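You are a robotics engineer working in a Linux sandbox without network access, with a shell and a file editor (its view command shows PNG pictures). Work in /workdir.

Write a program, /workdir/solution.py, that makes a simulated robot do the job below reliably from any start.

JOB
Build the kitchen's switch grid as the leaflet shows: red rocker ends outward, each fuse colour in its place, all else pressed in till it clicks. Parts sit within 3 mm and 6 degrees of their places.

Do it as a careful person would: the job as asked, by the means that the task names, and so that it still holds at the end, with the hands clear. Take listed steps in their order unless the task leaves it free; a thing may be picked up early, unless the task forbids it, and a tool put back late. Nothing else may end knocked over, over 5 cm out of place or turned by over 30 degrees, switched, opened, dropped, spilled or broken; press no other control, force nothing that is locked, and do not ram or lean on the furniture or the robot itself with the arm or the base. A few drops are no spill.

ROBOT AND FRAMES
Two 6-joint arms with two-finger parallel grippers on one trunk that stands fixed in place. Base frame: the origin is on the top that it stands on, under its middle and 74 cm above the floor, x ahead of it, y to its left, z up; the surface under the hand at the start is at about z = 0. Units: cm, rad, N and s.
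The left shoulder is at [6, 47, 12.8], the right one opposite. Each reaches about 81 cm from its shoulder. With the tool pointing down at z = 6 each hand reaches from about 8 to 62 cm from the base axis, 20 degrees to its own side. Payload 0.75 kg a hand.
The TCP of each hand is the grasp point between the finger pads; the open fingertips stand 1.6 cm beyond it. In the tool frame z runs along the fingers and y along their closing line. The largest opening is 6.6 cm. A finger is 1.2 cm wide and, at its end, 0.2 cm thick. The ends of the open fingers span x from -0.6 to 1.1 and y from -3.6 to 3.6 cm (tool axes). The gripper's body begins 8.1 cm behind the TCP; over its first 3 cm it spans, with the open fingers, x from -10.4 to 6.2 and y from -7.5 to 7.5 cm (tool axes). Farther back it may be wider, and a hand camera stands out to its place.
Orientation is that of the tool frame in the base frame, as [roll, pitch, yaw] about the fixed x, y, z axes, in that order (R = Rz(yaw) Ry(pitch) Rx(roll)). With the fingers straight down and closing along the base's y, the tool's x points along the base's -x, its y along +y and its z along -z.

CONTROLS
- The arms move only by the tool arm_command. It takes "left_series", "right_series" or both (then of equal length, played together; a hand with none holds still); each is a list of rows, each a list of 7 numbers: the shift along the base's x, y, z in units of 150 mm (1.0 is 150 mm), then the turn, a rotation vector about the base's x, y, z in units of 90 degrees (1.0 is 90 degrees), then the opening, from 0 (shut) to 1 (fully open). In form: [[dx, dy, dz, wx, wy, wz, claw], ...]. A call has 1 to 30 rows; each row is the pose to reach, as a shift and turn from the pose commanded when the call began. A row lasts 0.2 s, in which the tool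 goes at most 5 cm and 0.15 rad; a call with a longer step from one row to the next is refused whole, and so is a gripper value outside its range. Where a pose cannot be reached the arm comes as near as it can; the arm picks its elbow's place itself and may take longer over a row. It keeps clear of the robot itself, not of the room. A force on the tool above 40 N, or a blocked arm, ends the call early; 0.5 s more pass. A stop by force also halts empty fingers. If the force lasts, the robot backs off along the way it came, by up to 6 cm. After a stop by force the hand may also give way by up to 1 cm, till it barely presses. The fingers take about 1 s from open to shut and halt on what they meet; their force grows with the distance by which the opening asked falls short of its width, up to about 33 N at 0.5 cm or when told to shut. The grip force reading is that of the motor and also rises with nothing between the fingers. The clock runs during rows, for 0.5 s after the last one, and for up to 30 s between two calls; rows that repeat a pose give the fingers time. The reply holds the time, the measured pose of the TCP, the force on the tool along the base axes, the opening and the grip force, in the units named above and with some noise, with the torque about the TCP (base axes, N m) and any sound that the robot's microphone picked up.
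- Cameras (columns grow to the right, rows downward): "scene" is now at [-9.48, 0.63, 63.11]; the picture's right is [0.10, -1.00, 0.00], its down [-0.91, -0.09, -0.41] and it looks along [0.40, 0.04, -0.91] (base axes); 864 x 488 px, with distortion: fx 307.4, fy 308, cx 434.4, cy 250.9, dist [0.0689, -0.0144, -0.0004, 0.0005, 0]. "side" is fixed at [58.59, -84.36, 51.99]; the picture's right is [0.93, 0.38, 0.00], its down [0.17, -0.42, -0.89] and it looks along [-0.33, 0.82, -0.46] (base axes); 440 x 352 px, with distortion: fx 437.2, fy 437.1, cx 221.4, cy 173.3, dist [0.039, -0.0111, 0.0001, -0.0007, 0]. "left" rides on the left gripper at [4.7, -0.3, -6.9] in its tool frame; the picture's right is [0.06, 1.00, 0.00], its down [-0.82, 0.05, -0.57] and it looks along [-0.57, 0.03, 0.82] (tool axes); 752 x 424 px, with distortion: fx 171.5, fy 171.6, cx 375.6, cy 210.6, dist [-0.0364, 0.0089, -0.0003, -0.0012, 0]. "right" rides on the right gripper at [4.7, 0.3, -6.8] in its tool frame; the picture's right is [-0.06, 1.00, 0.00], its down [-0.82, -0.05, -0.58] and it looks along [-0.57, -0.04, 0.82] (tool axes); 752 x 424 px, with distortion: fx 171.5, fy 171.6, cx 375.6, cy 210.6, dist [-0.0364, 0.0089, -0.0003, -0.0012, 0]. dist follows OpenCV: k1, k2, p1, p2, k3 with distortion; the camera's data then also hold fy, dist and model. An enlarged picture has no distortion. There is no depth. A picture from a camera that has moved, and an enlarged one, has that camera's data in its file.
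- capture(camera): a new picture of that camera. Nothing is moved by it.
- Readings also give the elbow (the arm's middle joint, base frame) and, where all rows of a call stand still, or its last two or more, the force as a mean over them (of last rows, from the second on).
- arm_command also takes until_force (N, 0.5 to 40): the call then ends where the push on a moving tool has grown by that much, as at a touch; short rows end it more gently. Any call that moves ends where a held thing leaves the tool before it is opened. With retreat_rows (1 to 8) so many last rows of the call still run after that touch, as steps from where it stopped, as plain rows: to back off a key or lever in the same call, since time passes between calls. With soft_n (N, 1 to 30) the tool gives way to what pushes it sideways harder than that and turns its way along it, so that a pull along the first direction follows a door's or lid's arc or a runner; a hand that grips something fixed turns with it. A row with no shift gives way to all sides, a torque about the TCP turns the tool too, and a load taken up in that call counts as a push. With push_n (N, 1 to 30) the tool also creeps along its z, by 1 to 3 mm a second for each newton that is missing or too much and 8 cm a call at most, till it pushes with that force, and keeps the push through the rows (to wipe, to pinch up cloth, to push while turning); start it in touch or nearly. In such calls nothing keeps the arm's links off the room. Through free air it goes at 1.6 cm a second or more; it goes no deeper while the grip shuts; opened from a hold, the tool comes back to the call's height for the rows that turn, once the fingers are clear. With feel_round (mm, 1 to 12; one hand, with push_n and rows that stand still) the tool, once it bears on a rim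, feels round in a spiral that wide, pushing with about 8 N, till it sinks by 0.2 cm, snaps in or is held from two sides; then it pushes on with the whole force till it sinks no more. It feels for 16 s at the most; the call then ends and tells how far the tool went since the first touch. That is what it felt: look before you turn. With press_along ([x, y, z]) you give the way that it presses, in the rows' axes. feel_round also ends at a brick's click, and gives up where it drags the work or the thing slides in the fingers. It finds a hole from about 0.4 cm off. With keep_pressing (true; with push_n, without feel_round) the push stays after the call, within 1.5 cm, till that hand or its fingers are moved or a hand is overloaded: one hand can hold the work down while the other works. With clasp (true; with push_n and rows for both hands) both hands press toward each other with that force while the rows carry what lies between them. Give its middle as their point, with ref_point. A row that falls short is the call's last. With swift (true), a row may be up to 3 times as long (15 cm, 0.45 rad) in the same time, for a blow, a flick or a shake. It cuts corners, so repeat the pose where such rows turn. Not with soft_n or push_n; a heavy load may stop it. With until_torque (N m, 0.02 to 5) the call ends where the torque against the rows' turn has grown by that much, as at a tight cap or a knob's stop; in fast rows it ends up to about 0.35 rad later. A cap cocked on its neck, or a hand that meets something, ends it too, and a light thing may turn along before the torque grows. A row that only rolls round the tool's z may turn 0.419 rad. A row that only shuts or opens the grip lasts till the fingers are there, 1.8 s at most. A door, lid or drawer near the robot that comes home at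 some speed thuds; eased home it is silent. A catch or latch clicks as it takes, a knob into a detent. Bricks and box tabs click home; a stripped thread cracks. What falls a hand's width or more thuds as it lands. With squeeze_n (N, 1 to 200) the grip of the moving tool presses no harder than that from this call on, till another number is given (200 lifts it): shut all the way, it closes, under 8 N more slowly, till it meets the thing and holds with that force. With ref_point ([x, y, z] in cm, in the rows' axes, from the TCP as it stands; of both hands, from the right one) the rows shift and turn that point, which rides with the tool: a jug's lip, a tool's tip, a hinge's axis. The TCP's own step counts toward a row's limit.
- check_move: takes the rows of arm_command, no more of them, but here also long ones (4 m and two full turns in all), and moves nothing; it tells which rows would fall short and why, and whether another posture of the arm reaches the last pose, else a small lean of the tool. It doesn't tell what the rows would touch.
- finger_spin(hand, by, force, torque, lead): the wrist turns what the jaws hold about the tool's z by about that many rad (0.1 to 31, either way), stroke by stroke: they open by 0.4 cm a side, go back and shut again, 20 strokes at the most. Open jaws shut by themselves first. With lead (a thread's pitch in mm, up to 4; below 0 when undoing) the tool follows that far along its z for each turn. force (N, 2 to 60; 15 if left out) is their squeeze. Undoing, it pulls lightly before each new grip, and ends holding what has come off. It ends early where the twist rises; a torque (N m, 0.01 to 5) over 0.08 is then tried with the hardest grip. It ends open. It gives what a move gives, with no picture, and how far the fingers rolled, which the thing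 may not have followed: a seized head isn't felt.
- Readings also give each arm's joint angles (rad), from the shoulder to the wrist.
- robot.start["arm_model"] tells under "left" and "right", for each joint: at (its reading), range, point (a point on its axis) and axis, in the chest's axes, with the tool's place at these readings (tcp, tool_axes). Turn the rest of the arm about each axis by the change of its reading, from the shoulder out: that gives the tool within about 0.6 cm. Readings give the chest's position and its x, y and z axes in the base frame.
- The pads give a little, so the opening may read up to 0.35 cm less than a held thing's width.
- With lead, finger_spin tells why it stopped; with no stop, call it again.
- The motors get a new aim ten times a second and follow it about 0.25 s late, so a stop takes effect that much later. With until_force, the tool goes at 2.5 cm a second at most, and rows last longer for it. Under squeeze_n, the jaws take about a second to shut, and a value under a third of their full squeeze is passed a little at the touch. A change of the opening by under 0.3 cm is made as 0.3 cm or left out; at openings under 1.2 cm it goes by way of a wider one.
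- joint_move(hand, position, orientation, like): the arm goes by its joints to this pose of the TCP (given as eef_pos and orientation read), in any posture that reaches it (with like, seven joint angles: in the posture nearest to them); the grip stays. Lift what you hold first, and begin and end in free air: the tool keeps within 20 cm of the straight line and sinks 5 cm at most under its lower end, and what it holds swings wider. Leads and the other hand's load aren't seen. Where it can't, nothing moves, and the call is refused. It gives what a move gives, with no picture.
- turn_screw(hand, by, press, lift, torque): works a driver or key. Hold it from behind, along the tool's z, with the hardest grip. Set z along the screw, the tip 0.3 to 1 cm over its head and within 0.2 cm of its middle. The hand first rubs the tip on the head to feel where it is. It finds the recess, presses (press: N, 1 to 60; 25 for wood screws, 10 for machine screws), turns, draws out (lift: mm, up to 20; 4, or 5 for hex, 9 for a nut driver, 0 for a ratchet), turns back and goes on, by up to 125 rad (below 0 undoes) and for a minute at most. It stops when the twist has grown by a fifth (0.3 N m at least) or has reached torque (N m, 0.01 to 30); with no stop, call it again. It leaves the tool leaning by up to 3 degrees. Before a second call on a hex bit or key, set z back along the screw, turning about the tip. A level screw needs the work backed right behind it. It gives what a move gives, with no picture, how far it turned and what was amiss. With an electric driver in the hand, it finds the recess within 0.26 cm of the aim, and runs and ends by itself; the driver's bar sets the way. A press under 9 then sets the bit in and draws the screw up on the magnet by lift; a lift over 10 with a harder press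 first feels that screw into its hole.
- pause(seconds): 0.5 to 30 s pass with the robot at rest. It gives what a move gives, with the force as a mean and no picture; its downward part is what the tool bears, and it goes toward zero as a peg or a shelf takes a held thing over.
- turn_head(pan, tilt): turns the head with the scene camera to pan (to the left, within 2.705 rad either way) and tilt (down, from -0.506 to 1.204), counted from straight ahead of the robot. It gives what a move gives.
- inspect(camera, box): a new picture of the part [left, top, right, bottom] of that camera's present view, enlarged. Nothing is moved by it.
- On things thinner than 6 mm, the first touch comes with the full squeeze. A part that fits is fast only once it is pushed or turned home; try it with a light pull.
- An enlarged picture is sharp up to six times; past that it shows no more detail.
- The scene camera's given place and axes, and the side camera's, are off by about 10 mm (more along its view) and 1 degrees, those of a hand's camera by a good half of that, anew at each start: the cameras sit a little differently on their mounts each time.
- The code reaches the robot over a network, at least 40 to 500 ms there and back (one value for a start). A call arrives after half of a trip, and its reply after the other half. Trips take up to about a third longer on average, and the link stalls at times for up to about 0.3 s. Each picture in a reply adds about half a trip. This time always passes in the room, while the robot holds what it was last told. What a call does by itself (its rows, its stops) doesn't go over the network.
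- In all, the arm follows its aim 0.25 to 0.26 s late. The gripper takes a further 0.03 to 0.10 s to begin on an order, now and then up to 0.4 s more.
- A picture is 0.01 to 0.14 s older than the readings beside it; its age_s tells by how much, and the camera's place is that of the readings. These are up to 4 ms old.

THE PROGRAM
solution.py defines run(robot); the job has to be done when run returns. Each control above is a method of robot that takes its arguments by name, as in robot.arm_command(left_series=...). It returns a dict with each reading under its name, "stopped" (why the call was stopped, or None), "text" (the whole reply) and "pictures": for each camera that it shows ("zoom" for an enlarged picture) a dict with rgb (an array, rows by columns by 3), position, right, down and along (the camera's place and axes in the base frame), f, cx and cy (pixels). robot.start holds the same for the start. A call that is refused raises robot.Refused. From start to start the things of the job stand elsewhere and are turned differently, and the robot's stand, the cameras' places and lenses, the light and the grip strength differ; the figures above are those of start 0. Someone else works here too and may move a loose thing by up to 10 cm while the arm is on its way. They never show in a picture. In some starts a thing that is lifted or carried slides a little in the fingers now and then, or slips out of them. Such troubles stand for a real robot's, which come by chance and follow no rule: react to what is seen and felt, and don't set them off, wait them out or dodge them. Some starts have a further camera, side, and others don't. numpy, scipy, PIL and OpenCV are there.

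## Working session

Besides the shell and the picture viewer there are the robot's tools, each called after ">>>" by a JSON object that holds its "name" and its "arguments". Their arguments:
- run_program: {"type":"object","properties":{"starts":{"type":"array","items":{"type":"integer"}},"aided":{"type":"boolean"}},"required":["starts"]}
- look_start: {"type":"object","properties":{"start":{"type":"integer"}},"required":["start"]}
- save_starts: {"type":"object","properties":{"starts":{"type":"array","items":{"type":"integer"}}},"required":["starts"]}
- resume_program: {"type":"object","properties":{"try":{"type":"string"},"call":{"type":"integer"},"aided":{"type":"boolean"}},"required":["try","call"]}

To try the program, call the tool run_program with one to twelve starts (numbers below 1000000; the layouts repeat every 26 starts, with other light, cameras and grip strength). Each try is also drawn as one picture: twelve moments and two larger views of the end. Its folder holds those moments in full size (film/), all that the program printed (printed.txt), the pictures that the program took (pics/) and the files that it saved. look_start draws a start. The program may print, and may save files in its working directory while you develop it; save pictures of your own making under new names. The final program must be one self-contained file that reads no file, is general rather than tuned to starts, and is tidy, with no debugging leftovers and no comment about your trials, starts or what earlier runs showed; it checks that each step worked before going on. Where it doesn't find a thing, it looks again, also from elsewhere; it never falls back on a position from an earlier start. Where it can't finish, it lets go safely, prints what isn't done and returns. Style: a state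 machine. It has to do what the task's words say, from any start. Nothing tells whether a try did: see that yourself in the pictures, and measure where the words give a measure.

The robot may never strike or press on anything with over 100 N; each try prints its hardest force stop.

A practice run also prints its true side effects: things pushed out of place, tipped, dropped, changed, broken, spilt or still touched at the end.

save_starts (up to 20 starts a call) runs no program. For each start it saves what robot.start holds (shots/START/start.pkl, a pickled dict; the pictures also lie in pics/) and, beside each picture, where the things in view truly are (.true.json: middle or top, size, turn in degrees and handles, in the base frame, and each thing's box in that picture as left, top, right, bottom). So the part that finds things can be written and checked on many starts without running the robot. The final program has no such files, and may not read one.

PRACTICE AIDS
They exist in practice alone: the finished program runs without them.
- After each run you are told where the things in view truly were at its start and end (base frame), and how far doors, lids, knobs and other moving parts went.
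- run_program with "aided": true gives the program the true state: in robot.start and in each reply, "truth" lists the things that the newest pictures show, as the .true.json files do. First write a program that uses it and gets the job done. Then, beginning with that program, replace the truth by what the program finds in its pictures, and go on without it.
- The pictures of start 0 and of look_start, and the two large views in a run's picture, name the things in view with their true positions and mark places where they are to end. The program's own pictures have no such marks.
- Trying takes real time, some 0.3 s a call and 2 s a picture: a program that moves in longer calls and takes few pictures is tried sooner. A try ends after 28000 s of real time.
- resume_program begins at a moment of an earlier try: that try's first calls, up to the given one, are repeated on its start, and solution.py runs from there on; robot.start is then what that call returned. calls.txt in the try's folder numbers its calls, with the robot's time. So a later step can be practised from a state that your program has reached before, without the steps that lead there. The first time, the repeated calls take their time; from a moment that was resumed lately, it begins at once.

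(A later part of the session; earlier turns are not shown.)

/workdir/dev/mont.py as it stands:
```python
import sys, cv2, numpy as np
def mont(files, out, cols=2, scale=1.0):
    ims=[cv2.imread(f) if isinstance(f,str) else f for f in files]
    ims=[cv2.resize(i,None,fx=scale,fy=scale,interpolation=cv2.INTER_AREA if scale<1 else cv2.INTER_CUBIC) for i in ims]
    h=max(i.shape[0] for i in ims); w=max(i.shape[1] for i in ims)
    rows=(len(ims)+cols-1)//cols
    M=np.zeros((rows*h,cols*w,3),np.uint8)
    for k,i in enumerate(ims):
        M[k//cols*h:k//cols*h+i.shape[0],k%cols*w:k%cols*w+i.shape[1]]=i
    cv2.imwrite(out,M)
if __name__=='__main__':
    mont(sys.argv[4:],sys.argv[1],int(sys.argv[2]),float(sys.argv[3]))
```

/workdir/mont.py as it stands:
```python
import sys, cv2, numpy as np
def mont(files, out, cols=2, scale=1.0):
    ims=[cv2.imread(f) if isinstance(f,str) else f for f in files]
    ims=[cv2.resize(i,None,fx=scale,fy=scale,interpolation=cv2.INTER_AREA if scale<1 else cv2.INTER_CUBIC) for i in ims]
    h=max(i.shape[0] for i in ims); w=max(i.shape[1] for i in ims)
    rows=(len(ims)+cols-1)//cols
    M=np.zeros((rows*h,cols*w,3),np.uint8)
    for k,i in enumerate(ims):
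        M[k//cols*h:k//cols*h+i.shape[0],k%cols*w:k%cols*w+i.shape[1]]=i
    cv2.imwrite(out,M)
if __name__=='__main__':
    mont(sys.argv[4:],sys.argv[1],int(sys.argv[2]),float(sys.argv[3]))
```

```bash
cd /workdir && ls && ls dev | head -100 && wc -l src/*.py
```

```text
dev
mont.py
pics
runs
shots
solution.py
src
start0
v
__pycache__
an1.py
an2.py
an3.py
an4.py
an5.py
an6.py
b0.py
b1.py
b2.py
bench
bench_old
bl.py
build.py
c1.py
cache
cal.pkl
chaos.py
dump.py
e1.py
e2.py
e3.py
e4.py
ed.py
exp1.py
f0.py
f1.py
f2.py
f3.py
fitlib.py
fr.pkl
full.py
g1.py
g2.py
g3.py
gr1.py
h1.py
h2.py
h3.py
h4.py
h5.py
h6.py
h7.py
head.txt
k1.py
k2.py
kin0.py
lib.py
lib0.py
m1.py
m2.py
m3.py
m4.py
m5.py
mock.py
mock.sh
mont.py
mv1.py
mv2.py
mv3.py
mv4.py
mv5.pkl
mv5.py
mv_011_start0.pkl
mv_011_start1.pkl
mv_011_start11.pkl
mv_011_start9.pkl
p1.py
p2.py
p3.py
p3.sh
p4.py
pic.py
q1.py
q2.py
q3.py
r1.py
r2.py
res78.py
s1.py
s10.py
s11.py
s2.py
s3.py
s4.py
s5.py
s6.py
s7.py
s8.py
s8.sh
s9.py
sc.py
sol021.py
src011
src014
src016
src017
src018
src019
src021
   191 src/a_geometry.py
   153 src/b_things.py
   209 src/c_vision.py
   264 src/d_search.py
    67 src/e_chain.py
   261 src/f_arm.py
   428 src/g_world.py
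   334 src/h_plan.py
   536 src/i_job.py
  2443 total
```

```bash
cd /workdir && cat src/i_job.py
```

```text
# ---------------------------------------------------------------- the job

HOUSING_PLAY = np.diag([0.3, 0.3, 0.02, 0.002, 0.002, 0.02]) ** 2
IN_FINGERS = np.array([0.2, 0.07, 0.2, 0.02, 0.04, 0.02])     # how far a part may sit from where it was gripped
SLIDES = [*(pose(way * axis) for axis in (EX, EZ) for way in (-0.35, 0.35)),
          *(turn(EY, angle) for angle in (-0.35, -0.15, 0.15, 0.35))]
DARINGS = (0.0, 0.5, 1.0)
AROUND = np.array([0, 0.7, -0.7, 1.5, -1.5, 2.3, -2.3, 3.1])
DITHERS = 0.12 * np.array([[0 * way, way, -way] for way in (0 * EX, EX, EY)])


class Job:
    """A state machine: each state is a method that does one step, checks it and returns the next state."""

    def __init__(self, robot):
        self.robot = robot
        self.arms = [Arm(robot, hand) for hand in ('left', 'right')]
        self.world = World(robot, self.arms)
        self.plan = self.lost_at = self.gripped = self.pressed_to = None
        self.after_trouble, self.visits = self.begin, collections.Counter()

    def step(self, state):
        """Runs a state and returns the next one, or None where too many have passed without a part going home."""
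        self.visits[state.__name__] += 1
        if self.visits[state.__name__] > 30 or self.visits[self.after_trouble.__name__] > 16:
            return None
        try:
            return state()
        except Exception as trouble:
            print(f'{state.__name__}: {trouble}')
            dev_trouble(trouble)  # dev
            return self.after_trouble

    # ------------------------------------------------------------ helpers

    @property
    def arm(self):
        return self.plan.arm

    def tip_for(self, height=0.0):
        """The pose of the tips that has the held part this high over its goal."""
        return raised(self.plan.goal, height) @ inv(self.arm.held.T)

    def place_of_foot(self):
        """How far the held part's foot is from where it is to end."""
        foot = (0, 0, self.arm.held.shape.low[2])
        return apply(self.arm.tip @ self.arm.held.T, foot) - apply(self.plan.goal, foot)

    def travel(self, arm, goal, opening=None):
        for other in self.arms:
            if other is not arm:
                self.park(other)
        way = way_to(arm, self.world.relief(), goal)
        if opening is not None:
            arm.claw = min(opening / arm.FULL_OPENING, 1.0)
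        try:
            arm.move(*way, pace=arm.FAST)
        except Trouble:
            self.world.fumbles.append(goal)
            raise

    def park(self, arm):
        rest = pointing_down(24, 45 * arm.side, 24)
        if gap(arm.tip, rest)[0] > 4:
            arm.move(*(way_to(arm, self.world.relief(), rest) if self.world.stands else [rest]), pace=arm.FAST)

    def look(self, arm, point, zoom=1.8):
        view = arm.look(apply(inv(arm.tip), point), zoom)
        self.world.orient(arm, view, self.world.landmarks())
        return view

    def look_at(self, arm, part):
        return self.look(arm, part.middle, 1.3 if part.kind in World.LARGE else 1.8)

    def still_holds(self):
        """Tells whether the part is between the fingers, and notes where it fell if not."""
        arm, held = self.arm, self.arm.held
        if arm.width < 0.6:
            arm.held, self.lost_at = None, arm.tip[:3, 3]
            if held.kind in World.LARGE:
                T = arm.tip @ held.T
                self.world.add(Thing(held.kind, level(*T[:2, 3], 2.5, heading(T))))
        return arm.held is not None

    def check_hold(self, view):
        """Measures how the part sits in the fingers, and tells whether that is as planned."""
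        arm, held, grip = self.arm, self.arm.held, self.plan.grip
        if not self.still_holds():
            raise Trouble(f'the {held.kind} has slipped out')
        view.riders, others = arm.in_view()[:1], [*self.world.landmarks(), *self.world.loose]
        axes = np.kron(np.eye(2), arm.tip[:3, :3])
        give = axes @ np.diag(IN_FINGERS ** -2) @ axes.T

        def fitted(T):
            return Fit([view], [(held.shape, arm.tip @ T)], arm.tip @ T, others, (9, 6, 3, 2), give, 500)

        fit = fitted(self.gripped)
        first = fit.support  # dev
        if fit.support < 0.45 or gap(fit.T, arm.tip @ self.gripped)[1] > 0.04:
            slid = max((fitted(slide @ self.gripped) for slide in SLIDES), key=lambda f: f.support * f.count)
            if slid.support * slid.count > (1.25 * fit.support + 0.03) * fit.count:
                fit = fitted(inv(arm.tip) @ slid.T)
                self.gripped = inv(arm.tip) @ fit.T
        print('    hold sup %.2f (%.2f) n %d' % (fit.support, first, fit.count), (offset(inv(arm.tip) @ fit.T, held.T) * (10, 10, 10, 57, 57, 57)).round(1))  # dev
        dev_picture(view, [(held.shape, fit.T), *self.world.landmarks()], (), 'hold')  # dev
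        seen = fit.support > (0.1 if held.kind in FUSES else 0.19)
        if seen:
            arm.held = Thing(held.kind, inv(arm.tip) @ fit.T, held.sure)
        if seen and len(kin_of(held.kind)) > 1 and not held.sure:
            sighting = Sighting([view], held.kind, fit.T, others, 0.2, 4 * give)
            known = identified([view], self.world.possible(held.kind), sighting, others, Thing(held.kind, fit.T))
            if known.kind != held.kind or gap(known.T, fit.T)[1] > 1:
                self.gripped = inv(arm.tip) @ known.T
                arm.held = Thing(known.kind, self.gripped)
            arm.held.sure = known.sure
        distance, angle = gap(inv(arm.held.T), grip.T)
        if seen and arm.held.kind == held.kind and distance < 0.55 and angle < 0.2:
            return True
        self.plan.grip = grip.changed(inv(arm.held.T), seen and inv(arm.held.T)[2, 2] < -0.75)
        return False

    def sight_seat(self, view):
        """Corrects the goal by the housing as this view shows it, and tells whether it does."""
        world, plan = self.world, self.plan
        if plan.seat.kind == 'plate' and self.arm.held:
            view.white = SHADED
        elif plan.seat.kind in World.LARGE:
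            world.orient(self.arm, view, [thing for thing in world.large.values() if not world.on_housing(thing)])
        motion = world.orient(self.arm, view, [world.housing, *world.seated()], HOUSING_PLAY)
        if motion is not None:
            T = motion @ world.housing.T
            print('    housing', (offset(T, world.housing.T) * (10, 10, 10, 57, 57, 57)).round(1))  # dev
            plan.goal, world.housing.T = plan.seat.nearest(T, plan.goal), level(*T[:2, 3], 0, heading(T))
        return motion is not None

    def seat_view(self, height):
        """A view of the point this high over the goal, wide enough to show the housing too."""
        point, kind = apply(inv(self.arm.tip), raised(self.plan.goal, height)[:3, 3]), self.plan.seat.kind
        return self.arm.look(point, 1.3 if kind in ('grommet', *World.LARGE) else 1.8)

    def peck(self, shift):
        """Lowers the part lightly onto its seat, and tells whether it enters."""
        arm, seat = self.arm, self.plan.seat
        for deeper in (0.5, 0.95):
            arm.move(shifted(self.tip_for(seat.depth - deeper), shift), force=-2.0 * EZ, pace=arm.SLOW)
            *aside, height = self.place_of_foot()
            print('    peck', deeper, (self.place_of_foot() * 10 - (0, 0, 10 * seat.depth)).round(1), arm.force)  # dev
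            if height < max(seat.depth - 0.5, seat.depth / 2):
                return True
            if arm.force[2] > 6 and np.hypot(*aside) > 0.12:
                break
        return False

    def push(self, goal, most):
        """Pushes straight down at a pose of the tips, harder and harder, till something clicks or goes amiss."""
        arm, force, more = self.arm, 0.0, 7.0
        with contextlib.suppress(Trouble):
            while not arm.clicked and more > 1.5 and force < most:
                force += more
                arm.move(goal, force=-force * EZ, pace=arm.SLOW)
                print('    push %d' % force, (offset(arm.tip, goal) * (10, 10, 10, 57, 57, 57)).round(1), arm.force, arm.width)  # dev
                *aside, height = offset(arm.tip, goal)[:3]
                if np.hypot(*aside) > 0.45 or not -0.5 < height < self.plan.seat.play + (0.3 if force > 10 else 0.7):
                    break
                more = min(7.0, (most - np.linalg.norm(arm.force)) / 1.4)

    def let_go(self, T, sure=True):
        """Leaves the part at this pose: opens the fingers as wide as there is room for, and draws them out.

        The plate can cock between fingers that are only just open, so they open further once they clear the rockers."""
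        arm, held = self.arm, self.arm.held
        relief = self.world.relief()
        if held.kind in World.LARGE:
            relief = Relief([(held.shape, arm.tip @ held.T)], relief.heights)
        openings = [round(min(arm.width + room, 6.6), 1) for room in (2.4, 1.6, 1.1, 0.7)]
        free = [opening for opening in openings if headroom(relief, arm.tip, finger_points(opening), 0.125) > -0.05]
        further = [raised(arm.tip, 0.5), openings[0]] if held.kind == 'plate' else []
        arm.held, self.plan.part, self.visits['press'] = None, Thing(held.kind, T, sure), 0
        self.plan.part.failures = int(self.visits['insert'] > 0)
        self.world.add(self.plan.part)
        arm.move(arm.tip, arm.tip, (free + openings[-1:])[0], *further, raised(backed(arm.tip, 1.0), 2.2), touching=True)

    def lower(self):
        """Brings the held part down to its goal on the table, and leaves it there."""
        plan, arm = self.plan, self.arm
        arm.move(self.tip_for(0.6))
        arm.move(self.tip_for(), force=-1.5 * EZ, pace=arm.SLOW)
        print('    down', (offset(arm.tip, self.tip_for()) * (10, 10, 10, 57, 57, 57)).round(1), arm.force)  # dev
        self.let_go(pose((*(arm.tip @ arm.held.T)[:2, 3], plan.goal[2, 3]), plan.goal[:3, :3]), arm.held.sure)

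    def fill_seat(self):
        self.world.remove(self.plan.part)
        self.world.fill(self.plan.seat)
        self.visits.clear()
        return self.choose

    # ------------------------------------------------------------ states: getting ready

    def begin(self):
        """Clears the view and maps the table; each new try is made with the head turned otherwise."""
        for arm in self.arms:
            self.park(arm)
        self.robot.turn_head(pan=0.08 * (self.visits['begin'] // 2) * (-1) ** self.visits['begin'], tilt=1.0)
        self.world.map_table()
        self.world.map_surroundings()
        self.world.survey()
        self.after_trouble = self.calibrate
        return self.calibrate

    def calibrate(self):
        """Measures, from a few poses over the table, where each hand's camera and fingers truly are."""
        for arm in self.arms[::-1]:
            views, shift = [], 2.0 * (self.visits['calibrate'] - 1)
            for x, y, yaw, slant in ((26, 27, -0.3, 0), (24, 20, -1.8, 0.35), (24, 22, 0.7, -0.45), (21, 14, -0.6, 0)):
                self.travel(arm, pointing_down(x, (y + shift) * arm.side, 15, yaw * arm.side, slant), arm.FULL_OPENING)
                views.append(arm.look((0, 0, 4), 1.5))
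            arm.find_fingers(views)
            oriented = 0
            for view in views:
                arm.calibration.travelled(1.5)
                oriented += self.world.orient(arm, view, self.world.landmarks()) is not None
            if oriented < 2:
                raise Trouble(f'the {arm.hand} camera does not show the boards')
        self.after_trouble = self.recover
        return self.choose

    # ------------------------------------------------------------ states: fetching a part

    def choose(self):
        """Picks the part to go on with, first one that lies on the housing, and plans its way."""
        world = self.world
        if not world.open_seats():
            return None
        parts = world.candidates()
        if not parts:
            return self.search
        for group, daring in itertools.product((list(filter(world.on_housing, world.loose)), parts), DARINGS):
            self.plan = None
            for part in group:
                if world.on_housing(part) and part.looks < 2:
                    self.plan = Plan(0, None, part, None, part.T)
                    return self.look_closer
                if not self.plan or self.plan.cost > EASY:
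                    self.plan = cheapest([self.plan, Planner(world, self.arms, part, daring).best()])
            if self.plan:
                return self.approach
        part = parts[self.visits['look_closer'] % len(parts)]
        self.plan, part.failures = Plan(0, None, part, None, part.T), max(part.failures, 1)
        return self.look_closer

    def look_closer(self):
        """Looks at a part from above, and from further sides till the views leave no doubt of it."""
        world, arm, part, grip, views = self.world, self.arm, self.plan.part, self.plan.grip, []
        yaw = heading(part.T @ grip.T @ pose(R=DOWN)) if grip else 0.4 * self.visits['look_closer']
        part.looks = 0
        while len(views) <= world.doubts(part) or not world.examine(views, part):
            if len(views) == 3 or (part.failures > 3 and part in world.loose):
                self.lost_at = part.middle
                world.misses.append(part.middle)
                world.loose = [other for other in world.loose if other is not part]
                raise Trouble(f'the {part.kind} is not where it was')
            arm, tip = easiest([arm] if arm else self.arms, world.relief(), part.middle, (5, 7.5, 10), yaw + AROUND, 6.6, views)
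            if not arm:
                part.looks = 2
                break
            self.travel(arm, tip, 6.6)
            views.append(self.look_at(arm, part))
        seat = world.seat_of(part)
        if not (seat and arm and self.visits['press'] < 2):
            return self.rethink(part, None)
        self.plan, arm.clicked = Plan(0, arm, part, None, seat.nearest(world.housing.T, part.T), seat), False
        return self.fill_seat() if seat.kind in FUSES else self.press

    def rethink(self, part, hovering):
        """Plans anew for a part that has been looked at, and returns the state to go on with."""
        if part not in self.world.candidates() and not self.world.on_housing(part):
            return self.choose
        plans = (Planner(self.world, self.arms, part, daring).best(hovering) for daring in DARINGS)
        self.plan = next(filter(None, plans), None)
        return self.approach if self.plan else self.choose

    def approach(self):
        """Hovers over the part, takes a close look at it and adapts the plan to that."""
        plan, arm, part = self.plan, self.arm, self.plan.part
        dev_plan(plan)  # dev
        if part.looks < (2 if self.world.doubts(part) else sights(part.T @ plan.grip.T, HOVER)[2] < STEEP):
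            return self.look_closer
        self.travel(arm, backed(part.T @ plan.grip.T, HOVER), plan.grip.opening)
        kind, before = part.kind, part.T
        if not self.world.examine([self.look_at(arm, part)], part) and part.looks < 2:
            part.failures += 1
        if self.world.doubts(part) and part.looks < 2:
            return self.look_closer
        distance, angle = gap(part.T, before)
        if part.kind == kind and distance < 0.35 and angle < 0.1:
            return self.grasp
        if self.rethink(part, arm) == self.choose:
            return self.choose
        goal = part.T @ self.plan.grip.T
        if not hovers_at(self.arm, goal):
            if self.visits['approach'] < 4 * (self.visits['grasp'] + 1):
                return self.approach
            self.travel(self.arm, backed(goal, HOVER), self.plan.grip.opening)
        dev_plan(self.plan)  # dev
        return self.grasp

    def grasp(self):
        """Takes the part, and checks by the opening that it is held as meant."""
        plan, arm, part, grip = self.plan, self.arm, self.plan.part, self.plan.grip
        goal, width = part.T @ grip.T, None
        self.world.fumbles.append(goal)
        part.looks, part.failures = 0, part.failures + 1
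        arm.move(grip.opening, backed(goal, HOVER - 0.8))
        arm.move(backed(goal, OVERSHOOT))
        print('    landed', (offset(inv(goal) @ arm.tip, np.eye(4)) * (10, 10, 10, 57, 57, 57)).round(1), arm.force)  # dev
        for _ in range(2):
            aside, across, deeper = apply(inv(goal), arm.tip[:3, 3])
            if deeper > -0.5 and max(abs(aside) / 0.25, abs(across) / 0.35, -deeper / 0.18, deeper / 0.25) > 1:
                arm.correct(backed(goal, OVERSHOOT * (deeper > 0)))
                print('    again ', (offset(inv(goal) @ arm.tip, np.eye(4)) * (10, 10, 10, 57, 57, 57)).round(1), arm.force)  # dev
        if apply(inv(goal), arm.tip[:3, 3])[2] > -0.4:
            arm.move(0.0, hold=1)
            width = arm.width
            print('    width %.2f of %.2f' % (arm.width, grip.width), (offset(inv(goal) @ arm.tip, np.eye(4)) * (10, 10, 10, 57, 57, 57)).round(1))  # dev
        if width is None or not (0.7 if grip.rough else grip.width - 0.4) < width < grip.width + 0.3:
            part.sure = False
            arm.move(grip.opening, backed(arm.tip, HOVER), touching=True)
            return self.choose
        self.world.fumbles.pop()
        self.world.remove(part)
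        self.gripped = shifted(inv(grip.T), offset(inv(arm.tip) @ part.T, inv(grip.T))[:3] * (1, 0, 1))
        arm.held = Thing(part.kind, self.gripped, part.sure)
        self.visits['replan'] = self.visits['line_up'] = self.visits['insert'] = 0
        return self.line_up if plan.seat else self.set_down

    def replan(self):
        """Finds a new way for the part that is in the hand; if there is none, it goes back where it was."""
        arm, grip, part = self.arm, self.plan.grip, Thing(self.arm.held.kind, self.plan.part.T)
        plans = (Planner(self.world, self.arms, part, daring).onward(arm, grip) for daring in DARINGS)
        self.plan = next(filter(None, plans), Plan(0, arm, part, grip, part.T))
        dev_plan(self.plan)  # dev
        return self.line_up if self.plan.seat else self.set_down

    def set_down(self):
        """Puts the part on the table, to take it again in a better way."""
        self.travel(self.arm, self.tip_for(2.5))
        if not self.check_hold(self.look(self.arm, self.arm.tip[:3, 3], 1.6)) and self.visits['replan'] < 2:
            return self.replan
        self.lower()
        return self.choose

    # ------------------------------------------------------------ states: putting a part in

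    def line_up(self):
        """Brings the part to just over its seat, stage by stage and by sight."""
        plan, arm, seat = self.plan, self.arm, self.plan.seat
        if self.visits['line_up'] > 6:
            plan.grip = plan.grip.changed(inv(arm.held.T), False)
            return self.replan
        large, stages = seat.kind in World.LARGE, list(seat.stages)
        if large:
            self.travel(arm, beside(arm, self.world.relief(), self.tip_for(stages[0])))
            if not self.sight_seat(arm.look((0, 0, 0), 1.0)):
                raise Trouble('the housing is not where it was')
            arm.move(self.tip_for(stages[0]))
        else:
            self.travel(arm, self.tip_for(stages[0]))
        for looks in range(len(stages) + 3):
            view = self.seat_view(seat.depth)
            if not self.sight_seat(view) and not large and (looks == 0 or seat.kind != 'grommet'):
                raise Trouble('the housing is not where it was')
            if not self.check_hold(view):
                return self.replan
            print('    over', (offset(arm.tip @ arm.held.T, raised(plan.goal, stages[0])) * (10, 10, 10, 57, 57, 57)).round(1))  # dev
            in_line = np.hypot(*self.place_of_foot()[:2]) < 0.3 and gap(arm.tip, self.tip_for())[1] < (0.02 if large else 0.04)
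            if in_line and len(stages) == 1:
                break
            if len(stages) > 1 and (in_line or not large or looks > 1):
                stages.pop(0)
            arm.move(self.tip_for(stages[0]))
        return self.lay_plate if seat.kind == 'plate' else self.insert

    def insert(self):
        """Lowers the part into its seat; where it lands on the rim, it is lifted and aimed again."""
        arm, seat, bias = self.arm, self.plan.seat, np.zeros(3)
        arm.clicked = False
        dithers = DITHERS[(self.visits['insert'] - 1) % len(DITHERS)]
        for dither, coming in zip(dithers, np.roll(dithers, -1, 0)):
            if self.peck(bias + dither):
                return self.push_home
            bias -= 0.5 * (self.place_of_foot() - dither) * (1, 1, 0)
            arm.move(shifted(self.tip_for(seat.stages[-1]), bias + coming))
        if self.visits['insert'] > 2:
            arm.feel_round(4, 8)
            print('    felt', (self.place_of_foot() * 10 - (0, 0, 10 * seat.depth)).round(1), arm.force)  # dev
            if self.place_of_foot()[2] < max(seat.depth - 0.5, seat.depth / 2):
                return self.push_home
            arm.move(raised(arm.tip, 1.0), touching=True)
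        return self.line_up

    def push_home(self):
        """Pushes the part in with the fingers that hold it; only the fuse carriers go in without a click."""
        arm, seat = self.arm, self.plan.seat
        self.push(self.tip_for(), 7 if seat.kind in FUSES else 37)
        height = self.place_of_foot()[2]
        if not -0.45 < height < seat.play and not (arm.clicked and height < 1.0):
            arm.move(raised(arm.tip, max(seat.depth + 0.6 - height, 0.5)), touching=True)
            return self.line_up
        self.let_go(self.plan.goal)
        return self.fill_seat() if arm.clicked else self.check_seat

    def lay_plate(self):
        """The fingers reach through the plate's windows, so it is only started on the bezels and then let fall."""
        arm, seat, bias = self.arm, self.plan.seat, np.zeros(3)
        arm.clicked = False
        for _ in range(6):
            arm.move(shifted(self.tip_for(seat.depth - 0.45), bias), force=-2.0 * EZ, pace=arm.SLOW)
            print('    peck', (offset(arm.tip @ arm.held.T, raised(self.plan.goal, seat.depth)) * (10, 10, 10, 57, 57, 57)).round(1), arm.force)  # dev
            miss = self.place_of_foot() * (1, 1, 0)
            if np.linalg.norm(miss) < 0.09:
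                break
            bias -= 0.5 * miss
            arm.move(shifted(self.tip_for(seat.stages[-1]), bias))
        if np.linalg.norm(miss) >= 0.09 or self.visits['lay_plate'] % 2 == 0:
            arm.feel_round(3, 8)
            print('    felt', (offset(arm.tip @ arm.held.T, raised(self.plan.goal, seat.depth)) * (10, 10, 10, 57, 57, 57)).round(1), arm.force)  # dev
        self.let_go(raised(self.plan.goal, 0.2))
        return self.check_seat

    def check_seat(self):
        """Looks whether a part that has not clicked is in its seat, and if so how it is to go on."""
        plan, seat, world = self.plan, self.plan.seat, self.world
        view = self.seat_view(0)
        self.sight_seat(view)
        others, spread = [thing for thing in world.landmarks() if thing is not plan.part], (0.2, 0.2, 0.3, 0.04, 0.04, 0.04)
        part = finest(Sighting([view], seat.kind, raised(plan.goal, height), others, 0.3, spread) for height in (0.1, 0.5, 0.9))
        print('    seat sup %.2f q%.2f' % (part.fit.support, part.quality), (offset(part.T, plan.goal) * (10, 10, 10, 57, 57, 57)).round(1))  # dev
        dev_picture(view, [part], others, 'seat')  # dev
        seen = part.cover.share(FUSES[seat.kind]) > 0.35 if seat.kind in FUSES else part.fit.support > 0.2
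        if not seen:
            self.lost_at = plan.goal[:3, 3]
            raise Trouble(f'the {seat.kind} is not to be seen in its seat')
        plan.part.T, plan.part.looks, presses = part.T, 0, self.visits['press']
        if not seat.takes(world.housing.T, part.T):
            return self.choose
        if seat.kind in FUSES:
            return self.fill_seat()
        if presses == 0 or (presses == 1 and self.pressed_to < seat.play + 0.3):
            return self.press
        if max(self.pressed_to, part.T[2, 3] - plan.goal[2, 3]) > 0.25:
            return self.choose
        print(f'the {seat.kind} is pressed flush, but has not been heard to click')
        return self.fill_seat()

    def press(self):
        """Presses the part home with the shut fingers, the second time as hard as the arm allows."""
        plan, arm, kind = self.plan, self.arm, self.plan.seat.kind
        point = {'switch': (0, -1.45, BEZEL_TOP), 'holder': (0, 1.08, BEZEL_TOP)}.get(kind, (0, 0, SHAPES[kind].high[2]))
        half_turns = np.round((heading(arm.tip @ pose(R=DOWN)) - heading(plan.goal)) / np.pi)
        yaws = heading(plan.goal) + np.pi * (half_turns + np.arange(2))
        _, goal = easiest([arm], self.world.relief(plan.part), apply(plan.goal, point) + 2.6 * EZ, (0,), yaws, 0.0)
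        goal = pose(apply(plan.goal, point), (arm.tip if goal is None else goal)[:3, :3])
        goal = raised(goal, 0.5 * abs(goal[2, 0]))
        self.travel(arm, raised(goal, 3.2), 0.0)
        arm.settle(raised(goal, 1.3), 0.2)
        self.push(goal, 37 if self.visits['press'] < 2 else 48)
        self.pressed_to = arm.tip[2, 3] - goal[2, 3]
        arm.move(raised(arm.tip, 3.0), 4.0, touching=True)
        return self.fill_seat() if arm.clicked else self.check_seat

    # ------------------------------------------------------------ states: after trouble, and at the end

    def recover(self):
        """Takes the hands out of the way and looks at everything again."""
        for arm in self.arms:
            if arm.tip[2, 3] < 12:
                arm.move(*([] if arm.held else [min(arm.width + 0.8, 6.6)]), raised(arm.tip, 3.5), touching=True)
            if arm.held:
                arm.move(0.0, hold=1)
                self.still_holds()
            self.park(arm)
        hidden = not self.world.follow(self.world.housing)
        for thing in self.world.parts_of(('frame', 'plate')) + [self.world.housing] * hidden:
            if not self.world.follow(thing):
                print(f'the {thing.kind} is not to be seen')
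        if any(arm.held for arm in self.arms):
            return self.replan
        self.world.survey()
        return self.choose if self.world.complete() else self.search

    def search(self):
        """Looks for parts that are missing: on the housing, where one was lost, and then by hand all over the table."""
        world, housing, relief = self.world, self.world.housing.T[:2, 3], self.world.relief()
        kinds, views = kin_of(world.open_seats()[0].kind), []
        places = [housing, housing + (12, 0), *((x, y) for y in (18, -18, 36, -36, 0) for x in (40, 18))]
        if self.lost_at is not None:
            places.insert(0, self.lost_at[:2])
            world.adopt(world.parts_in(world.scene_view(world.housing.middle, 1350), kinds, housing, (12, 12), True))
        for place in places:
            if world.complete():
                break
            point = np.r_[place, min(relief.at(np.array(place), 2.0), RIM)]
            arm, tip = easiest(self.arms, relief, point, (12, 9), self.visits['search'] - 1 + AROUND, 6.6, views[-1:])
            if arm:
                self.travel(arm, tip, 6.6)
                views.append(self.look(arm, point, 1.7))
                world.adopt(world.parts_in(views[-1], kinds, place, (12, 12), True))
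        self.lost_at = None
        if world.candidates():
            return self.choose
        world.misses, world.loose = [], []
        raise Trouble(f'no {world.open_seats()[0].kind} is to be found')

    def finish(self):
        """Puts back what is still in a hand, takes the hands away and tells what is not done."""
        for arm in self.arms:
                if arm.held:
                    self.plan.goal = self.plan.part.T
                    self.travel(arm, self.tip_for(2.5))
                    self.lower()
                self.park(arm)
        missing = [seat.kind for seat in self.world.seats(False)]
        print('not in place: ' + ', '.join(missing) if missing else 'the switch grid is built')


def run(robot):
    cv2.setNumThreads(1)
    job = Job(robot)
    state = job.begin
    while state:
        state = job.step(state)
    job.finish()
```

```bash
cd /workdir && ls runs | tail -20 && cat dev/tr.py && cat dev/pic.py && python dev/tr.py runs/022_start106 395 425 | cut -c1-220
```

```text
019_start85
019_start88
019_start92
020_start78
021_start100
021_start101
021_start102
021_start103
022_start106
022_start107
022_start108
022_start109
022_start112
022_start113
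022_start115
022_start116
022_start117
022_start119
022_start120
022_start121
# per call: tool pose, force, width and the truth of the things that moved;  tr.py run first last
import sys,pickle,re,numpy as np
from scipy.spatial.transform import Rotation
run,a,b=sys.argv[1],int(sys.argv[2]),int(sys.argv[3])
d=pickle.load(open(f'/workdir/runs/{run}/log.pkl','rb')); log=d['log']
P=open(f'/workdir/runs/{run}/printed.txt').read().split('\n')
marks={}
for l in P:
    m=re.match(r'\[(\d+) (\d+)s cpu\d+\] (\w+)',l)
    if m: marks.setdefault(int(m[1]),[]).append(m[3])
base=min(marks) if marks else 0
seen=[]
key=lambda t:(t['name'],tuple(t['centre']),t['tilt'],t['yaw'])
known=set()
for i,l in enumerate(log):
    i+=base; r=l['reply']; tr=r.get('truth') or []
    new=[t for t in tr if key(t) not in known]; known|={key(t) for t in tr}
    if not a<=i<=b: continue
    s='%d %s '%(i,'/'.join(marks.get(i,[])))
    if l['name']=='arm_command':
        h='left' if 'left_series' in l['args'] else 'right'
        R=Rotation.from_euler('xyz',r[h+'_orientation']).as_matrix()
        s+='%s n%d %s slant %d F%s w%.2f g%.0f %s %s'%(h[0],len(l['args'][h+'_series']),np.round(r[h+'_eef_pos'],2).tolist(),np.degrees(np.arccos(-R[2,2])),np.round(r[h+'_ft_force']).astype(int).tolist(),r[h+'_grip_width'],r[h+'_gripper_force'],r.get('heard') or '',(r['stopped'] or '')[:70])
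    else: s+=l['name']
    for t in new: s+='  | %s %s y%d t%d'%(t['name'].split()[-1],t['centre'],t['yaw'],t['tilt'])
    print(s)
# pic.py RUN cols scale call... : the debug pictures at or just after these calls (a-b for all in a range; rN for the raw picture of call N)
import sys,glob,re,os,pickle,cv2; sys.path.insert(0,'/workdir/dev')
from mont import mont
run=sys.argv[1]; F=sorted((int(re.search(r'/d(\d+)_',f)[1]),f) for f in glob.glob(f'/workdir/runs/{run}/d*.jpg')); out=[]; log=None
for a in sys.argv[4:]:
    if a[0]=='r':
        log=log or pickle.load(open(f'/workdir/runs/{run}/log.pkl','rb'))['log']; n=int(a[1:])
        n=next(k for k in range(n,len(log)) if log[k]['name']=='inspect'); out.append((f'r{n}',cv2.imdecode(log[n]['reply']['pictures']['zoom']['rgb'],1)[:,:,::-1].copy()))
    elif '-' in a: lo,hi=map(int,a.split('-')); out+=[(os.path.basename(f),cv2.imread(f)) for n,f in F if lo<=n<=hi]
    else: out+=[(os.path.basename(f),cv2.imread(f)) for n,f in F if n>=int(a)][:1]
for t,i in out: cv2.putText(i,t.replace('.jpg',''),(5,22),0,0.8,(0,255,255),2)
mont([i for _,i in out],'/workdir/v/a.png',int(sys.argv[2]),float(sys.argv[3]))Traceback (most recent call last):
  File "/workdir/dev/tr.py", line 5, in <module>
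    d=pickle.load(open(f'/workdir/runs/{run}/log.pkl','rb')); log=d['log']
                  ~~~~^^^^^^^^^^^^^^^^^^^^^^^^^^^^^^^^^^^^^
FileNotFoundError: [Errno 2] No such file or directory: '/workdir/runs/runs/022_start106/log.pkl'
```

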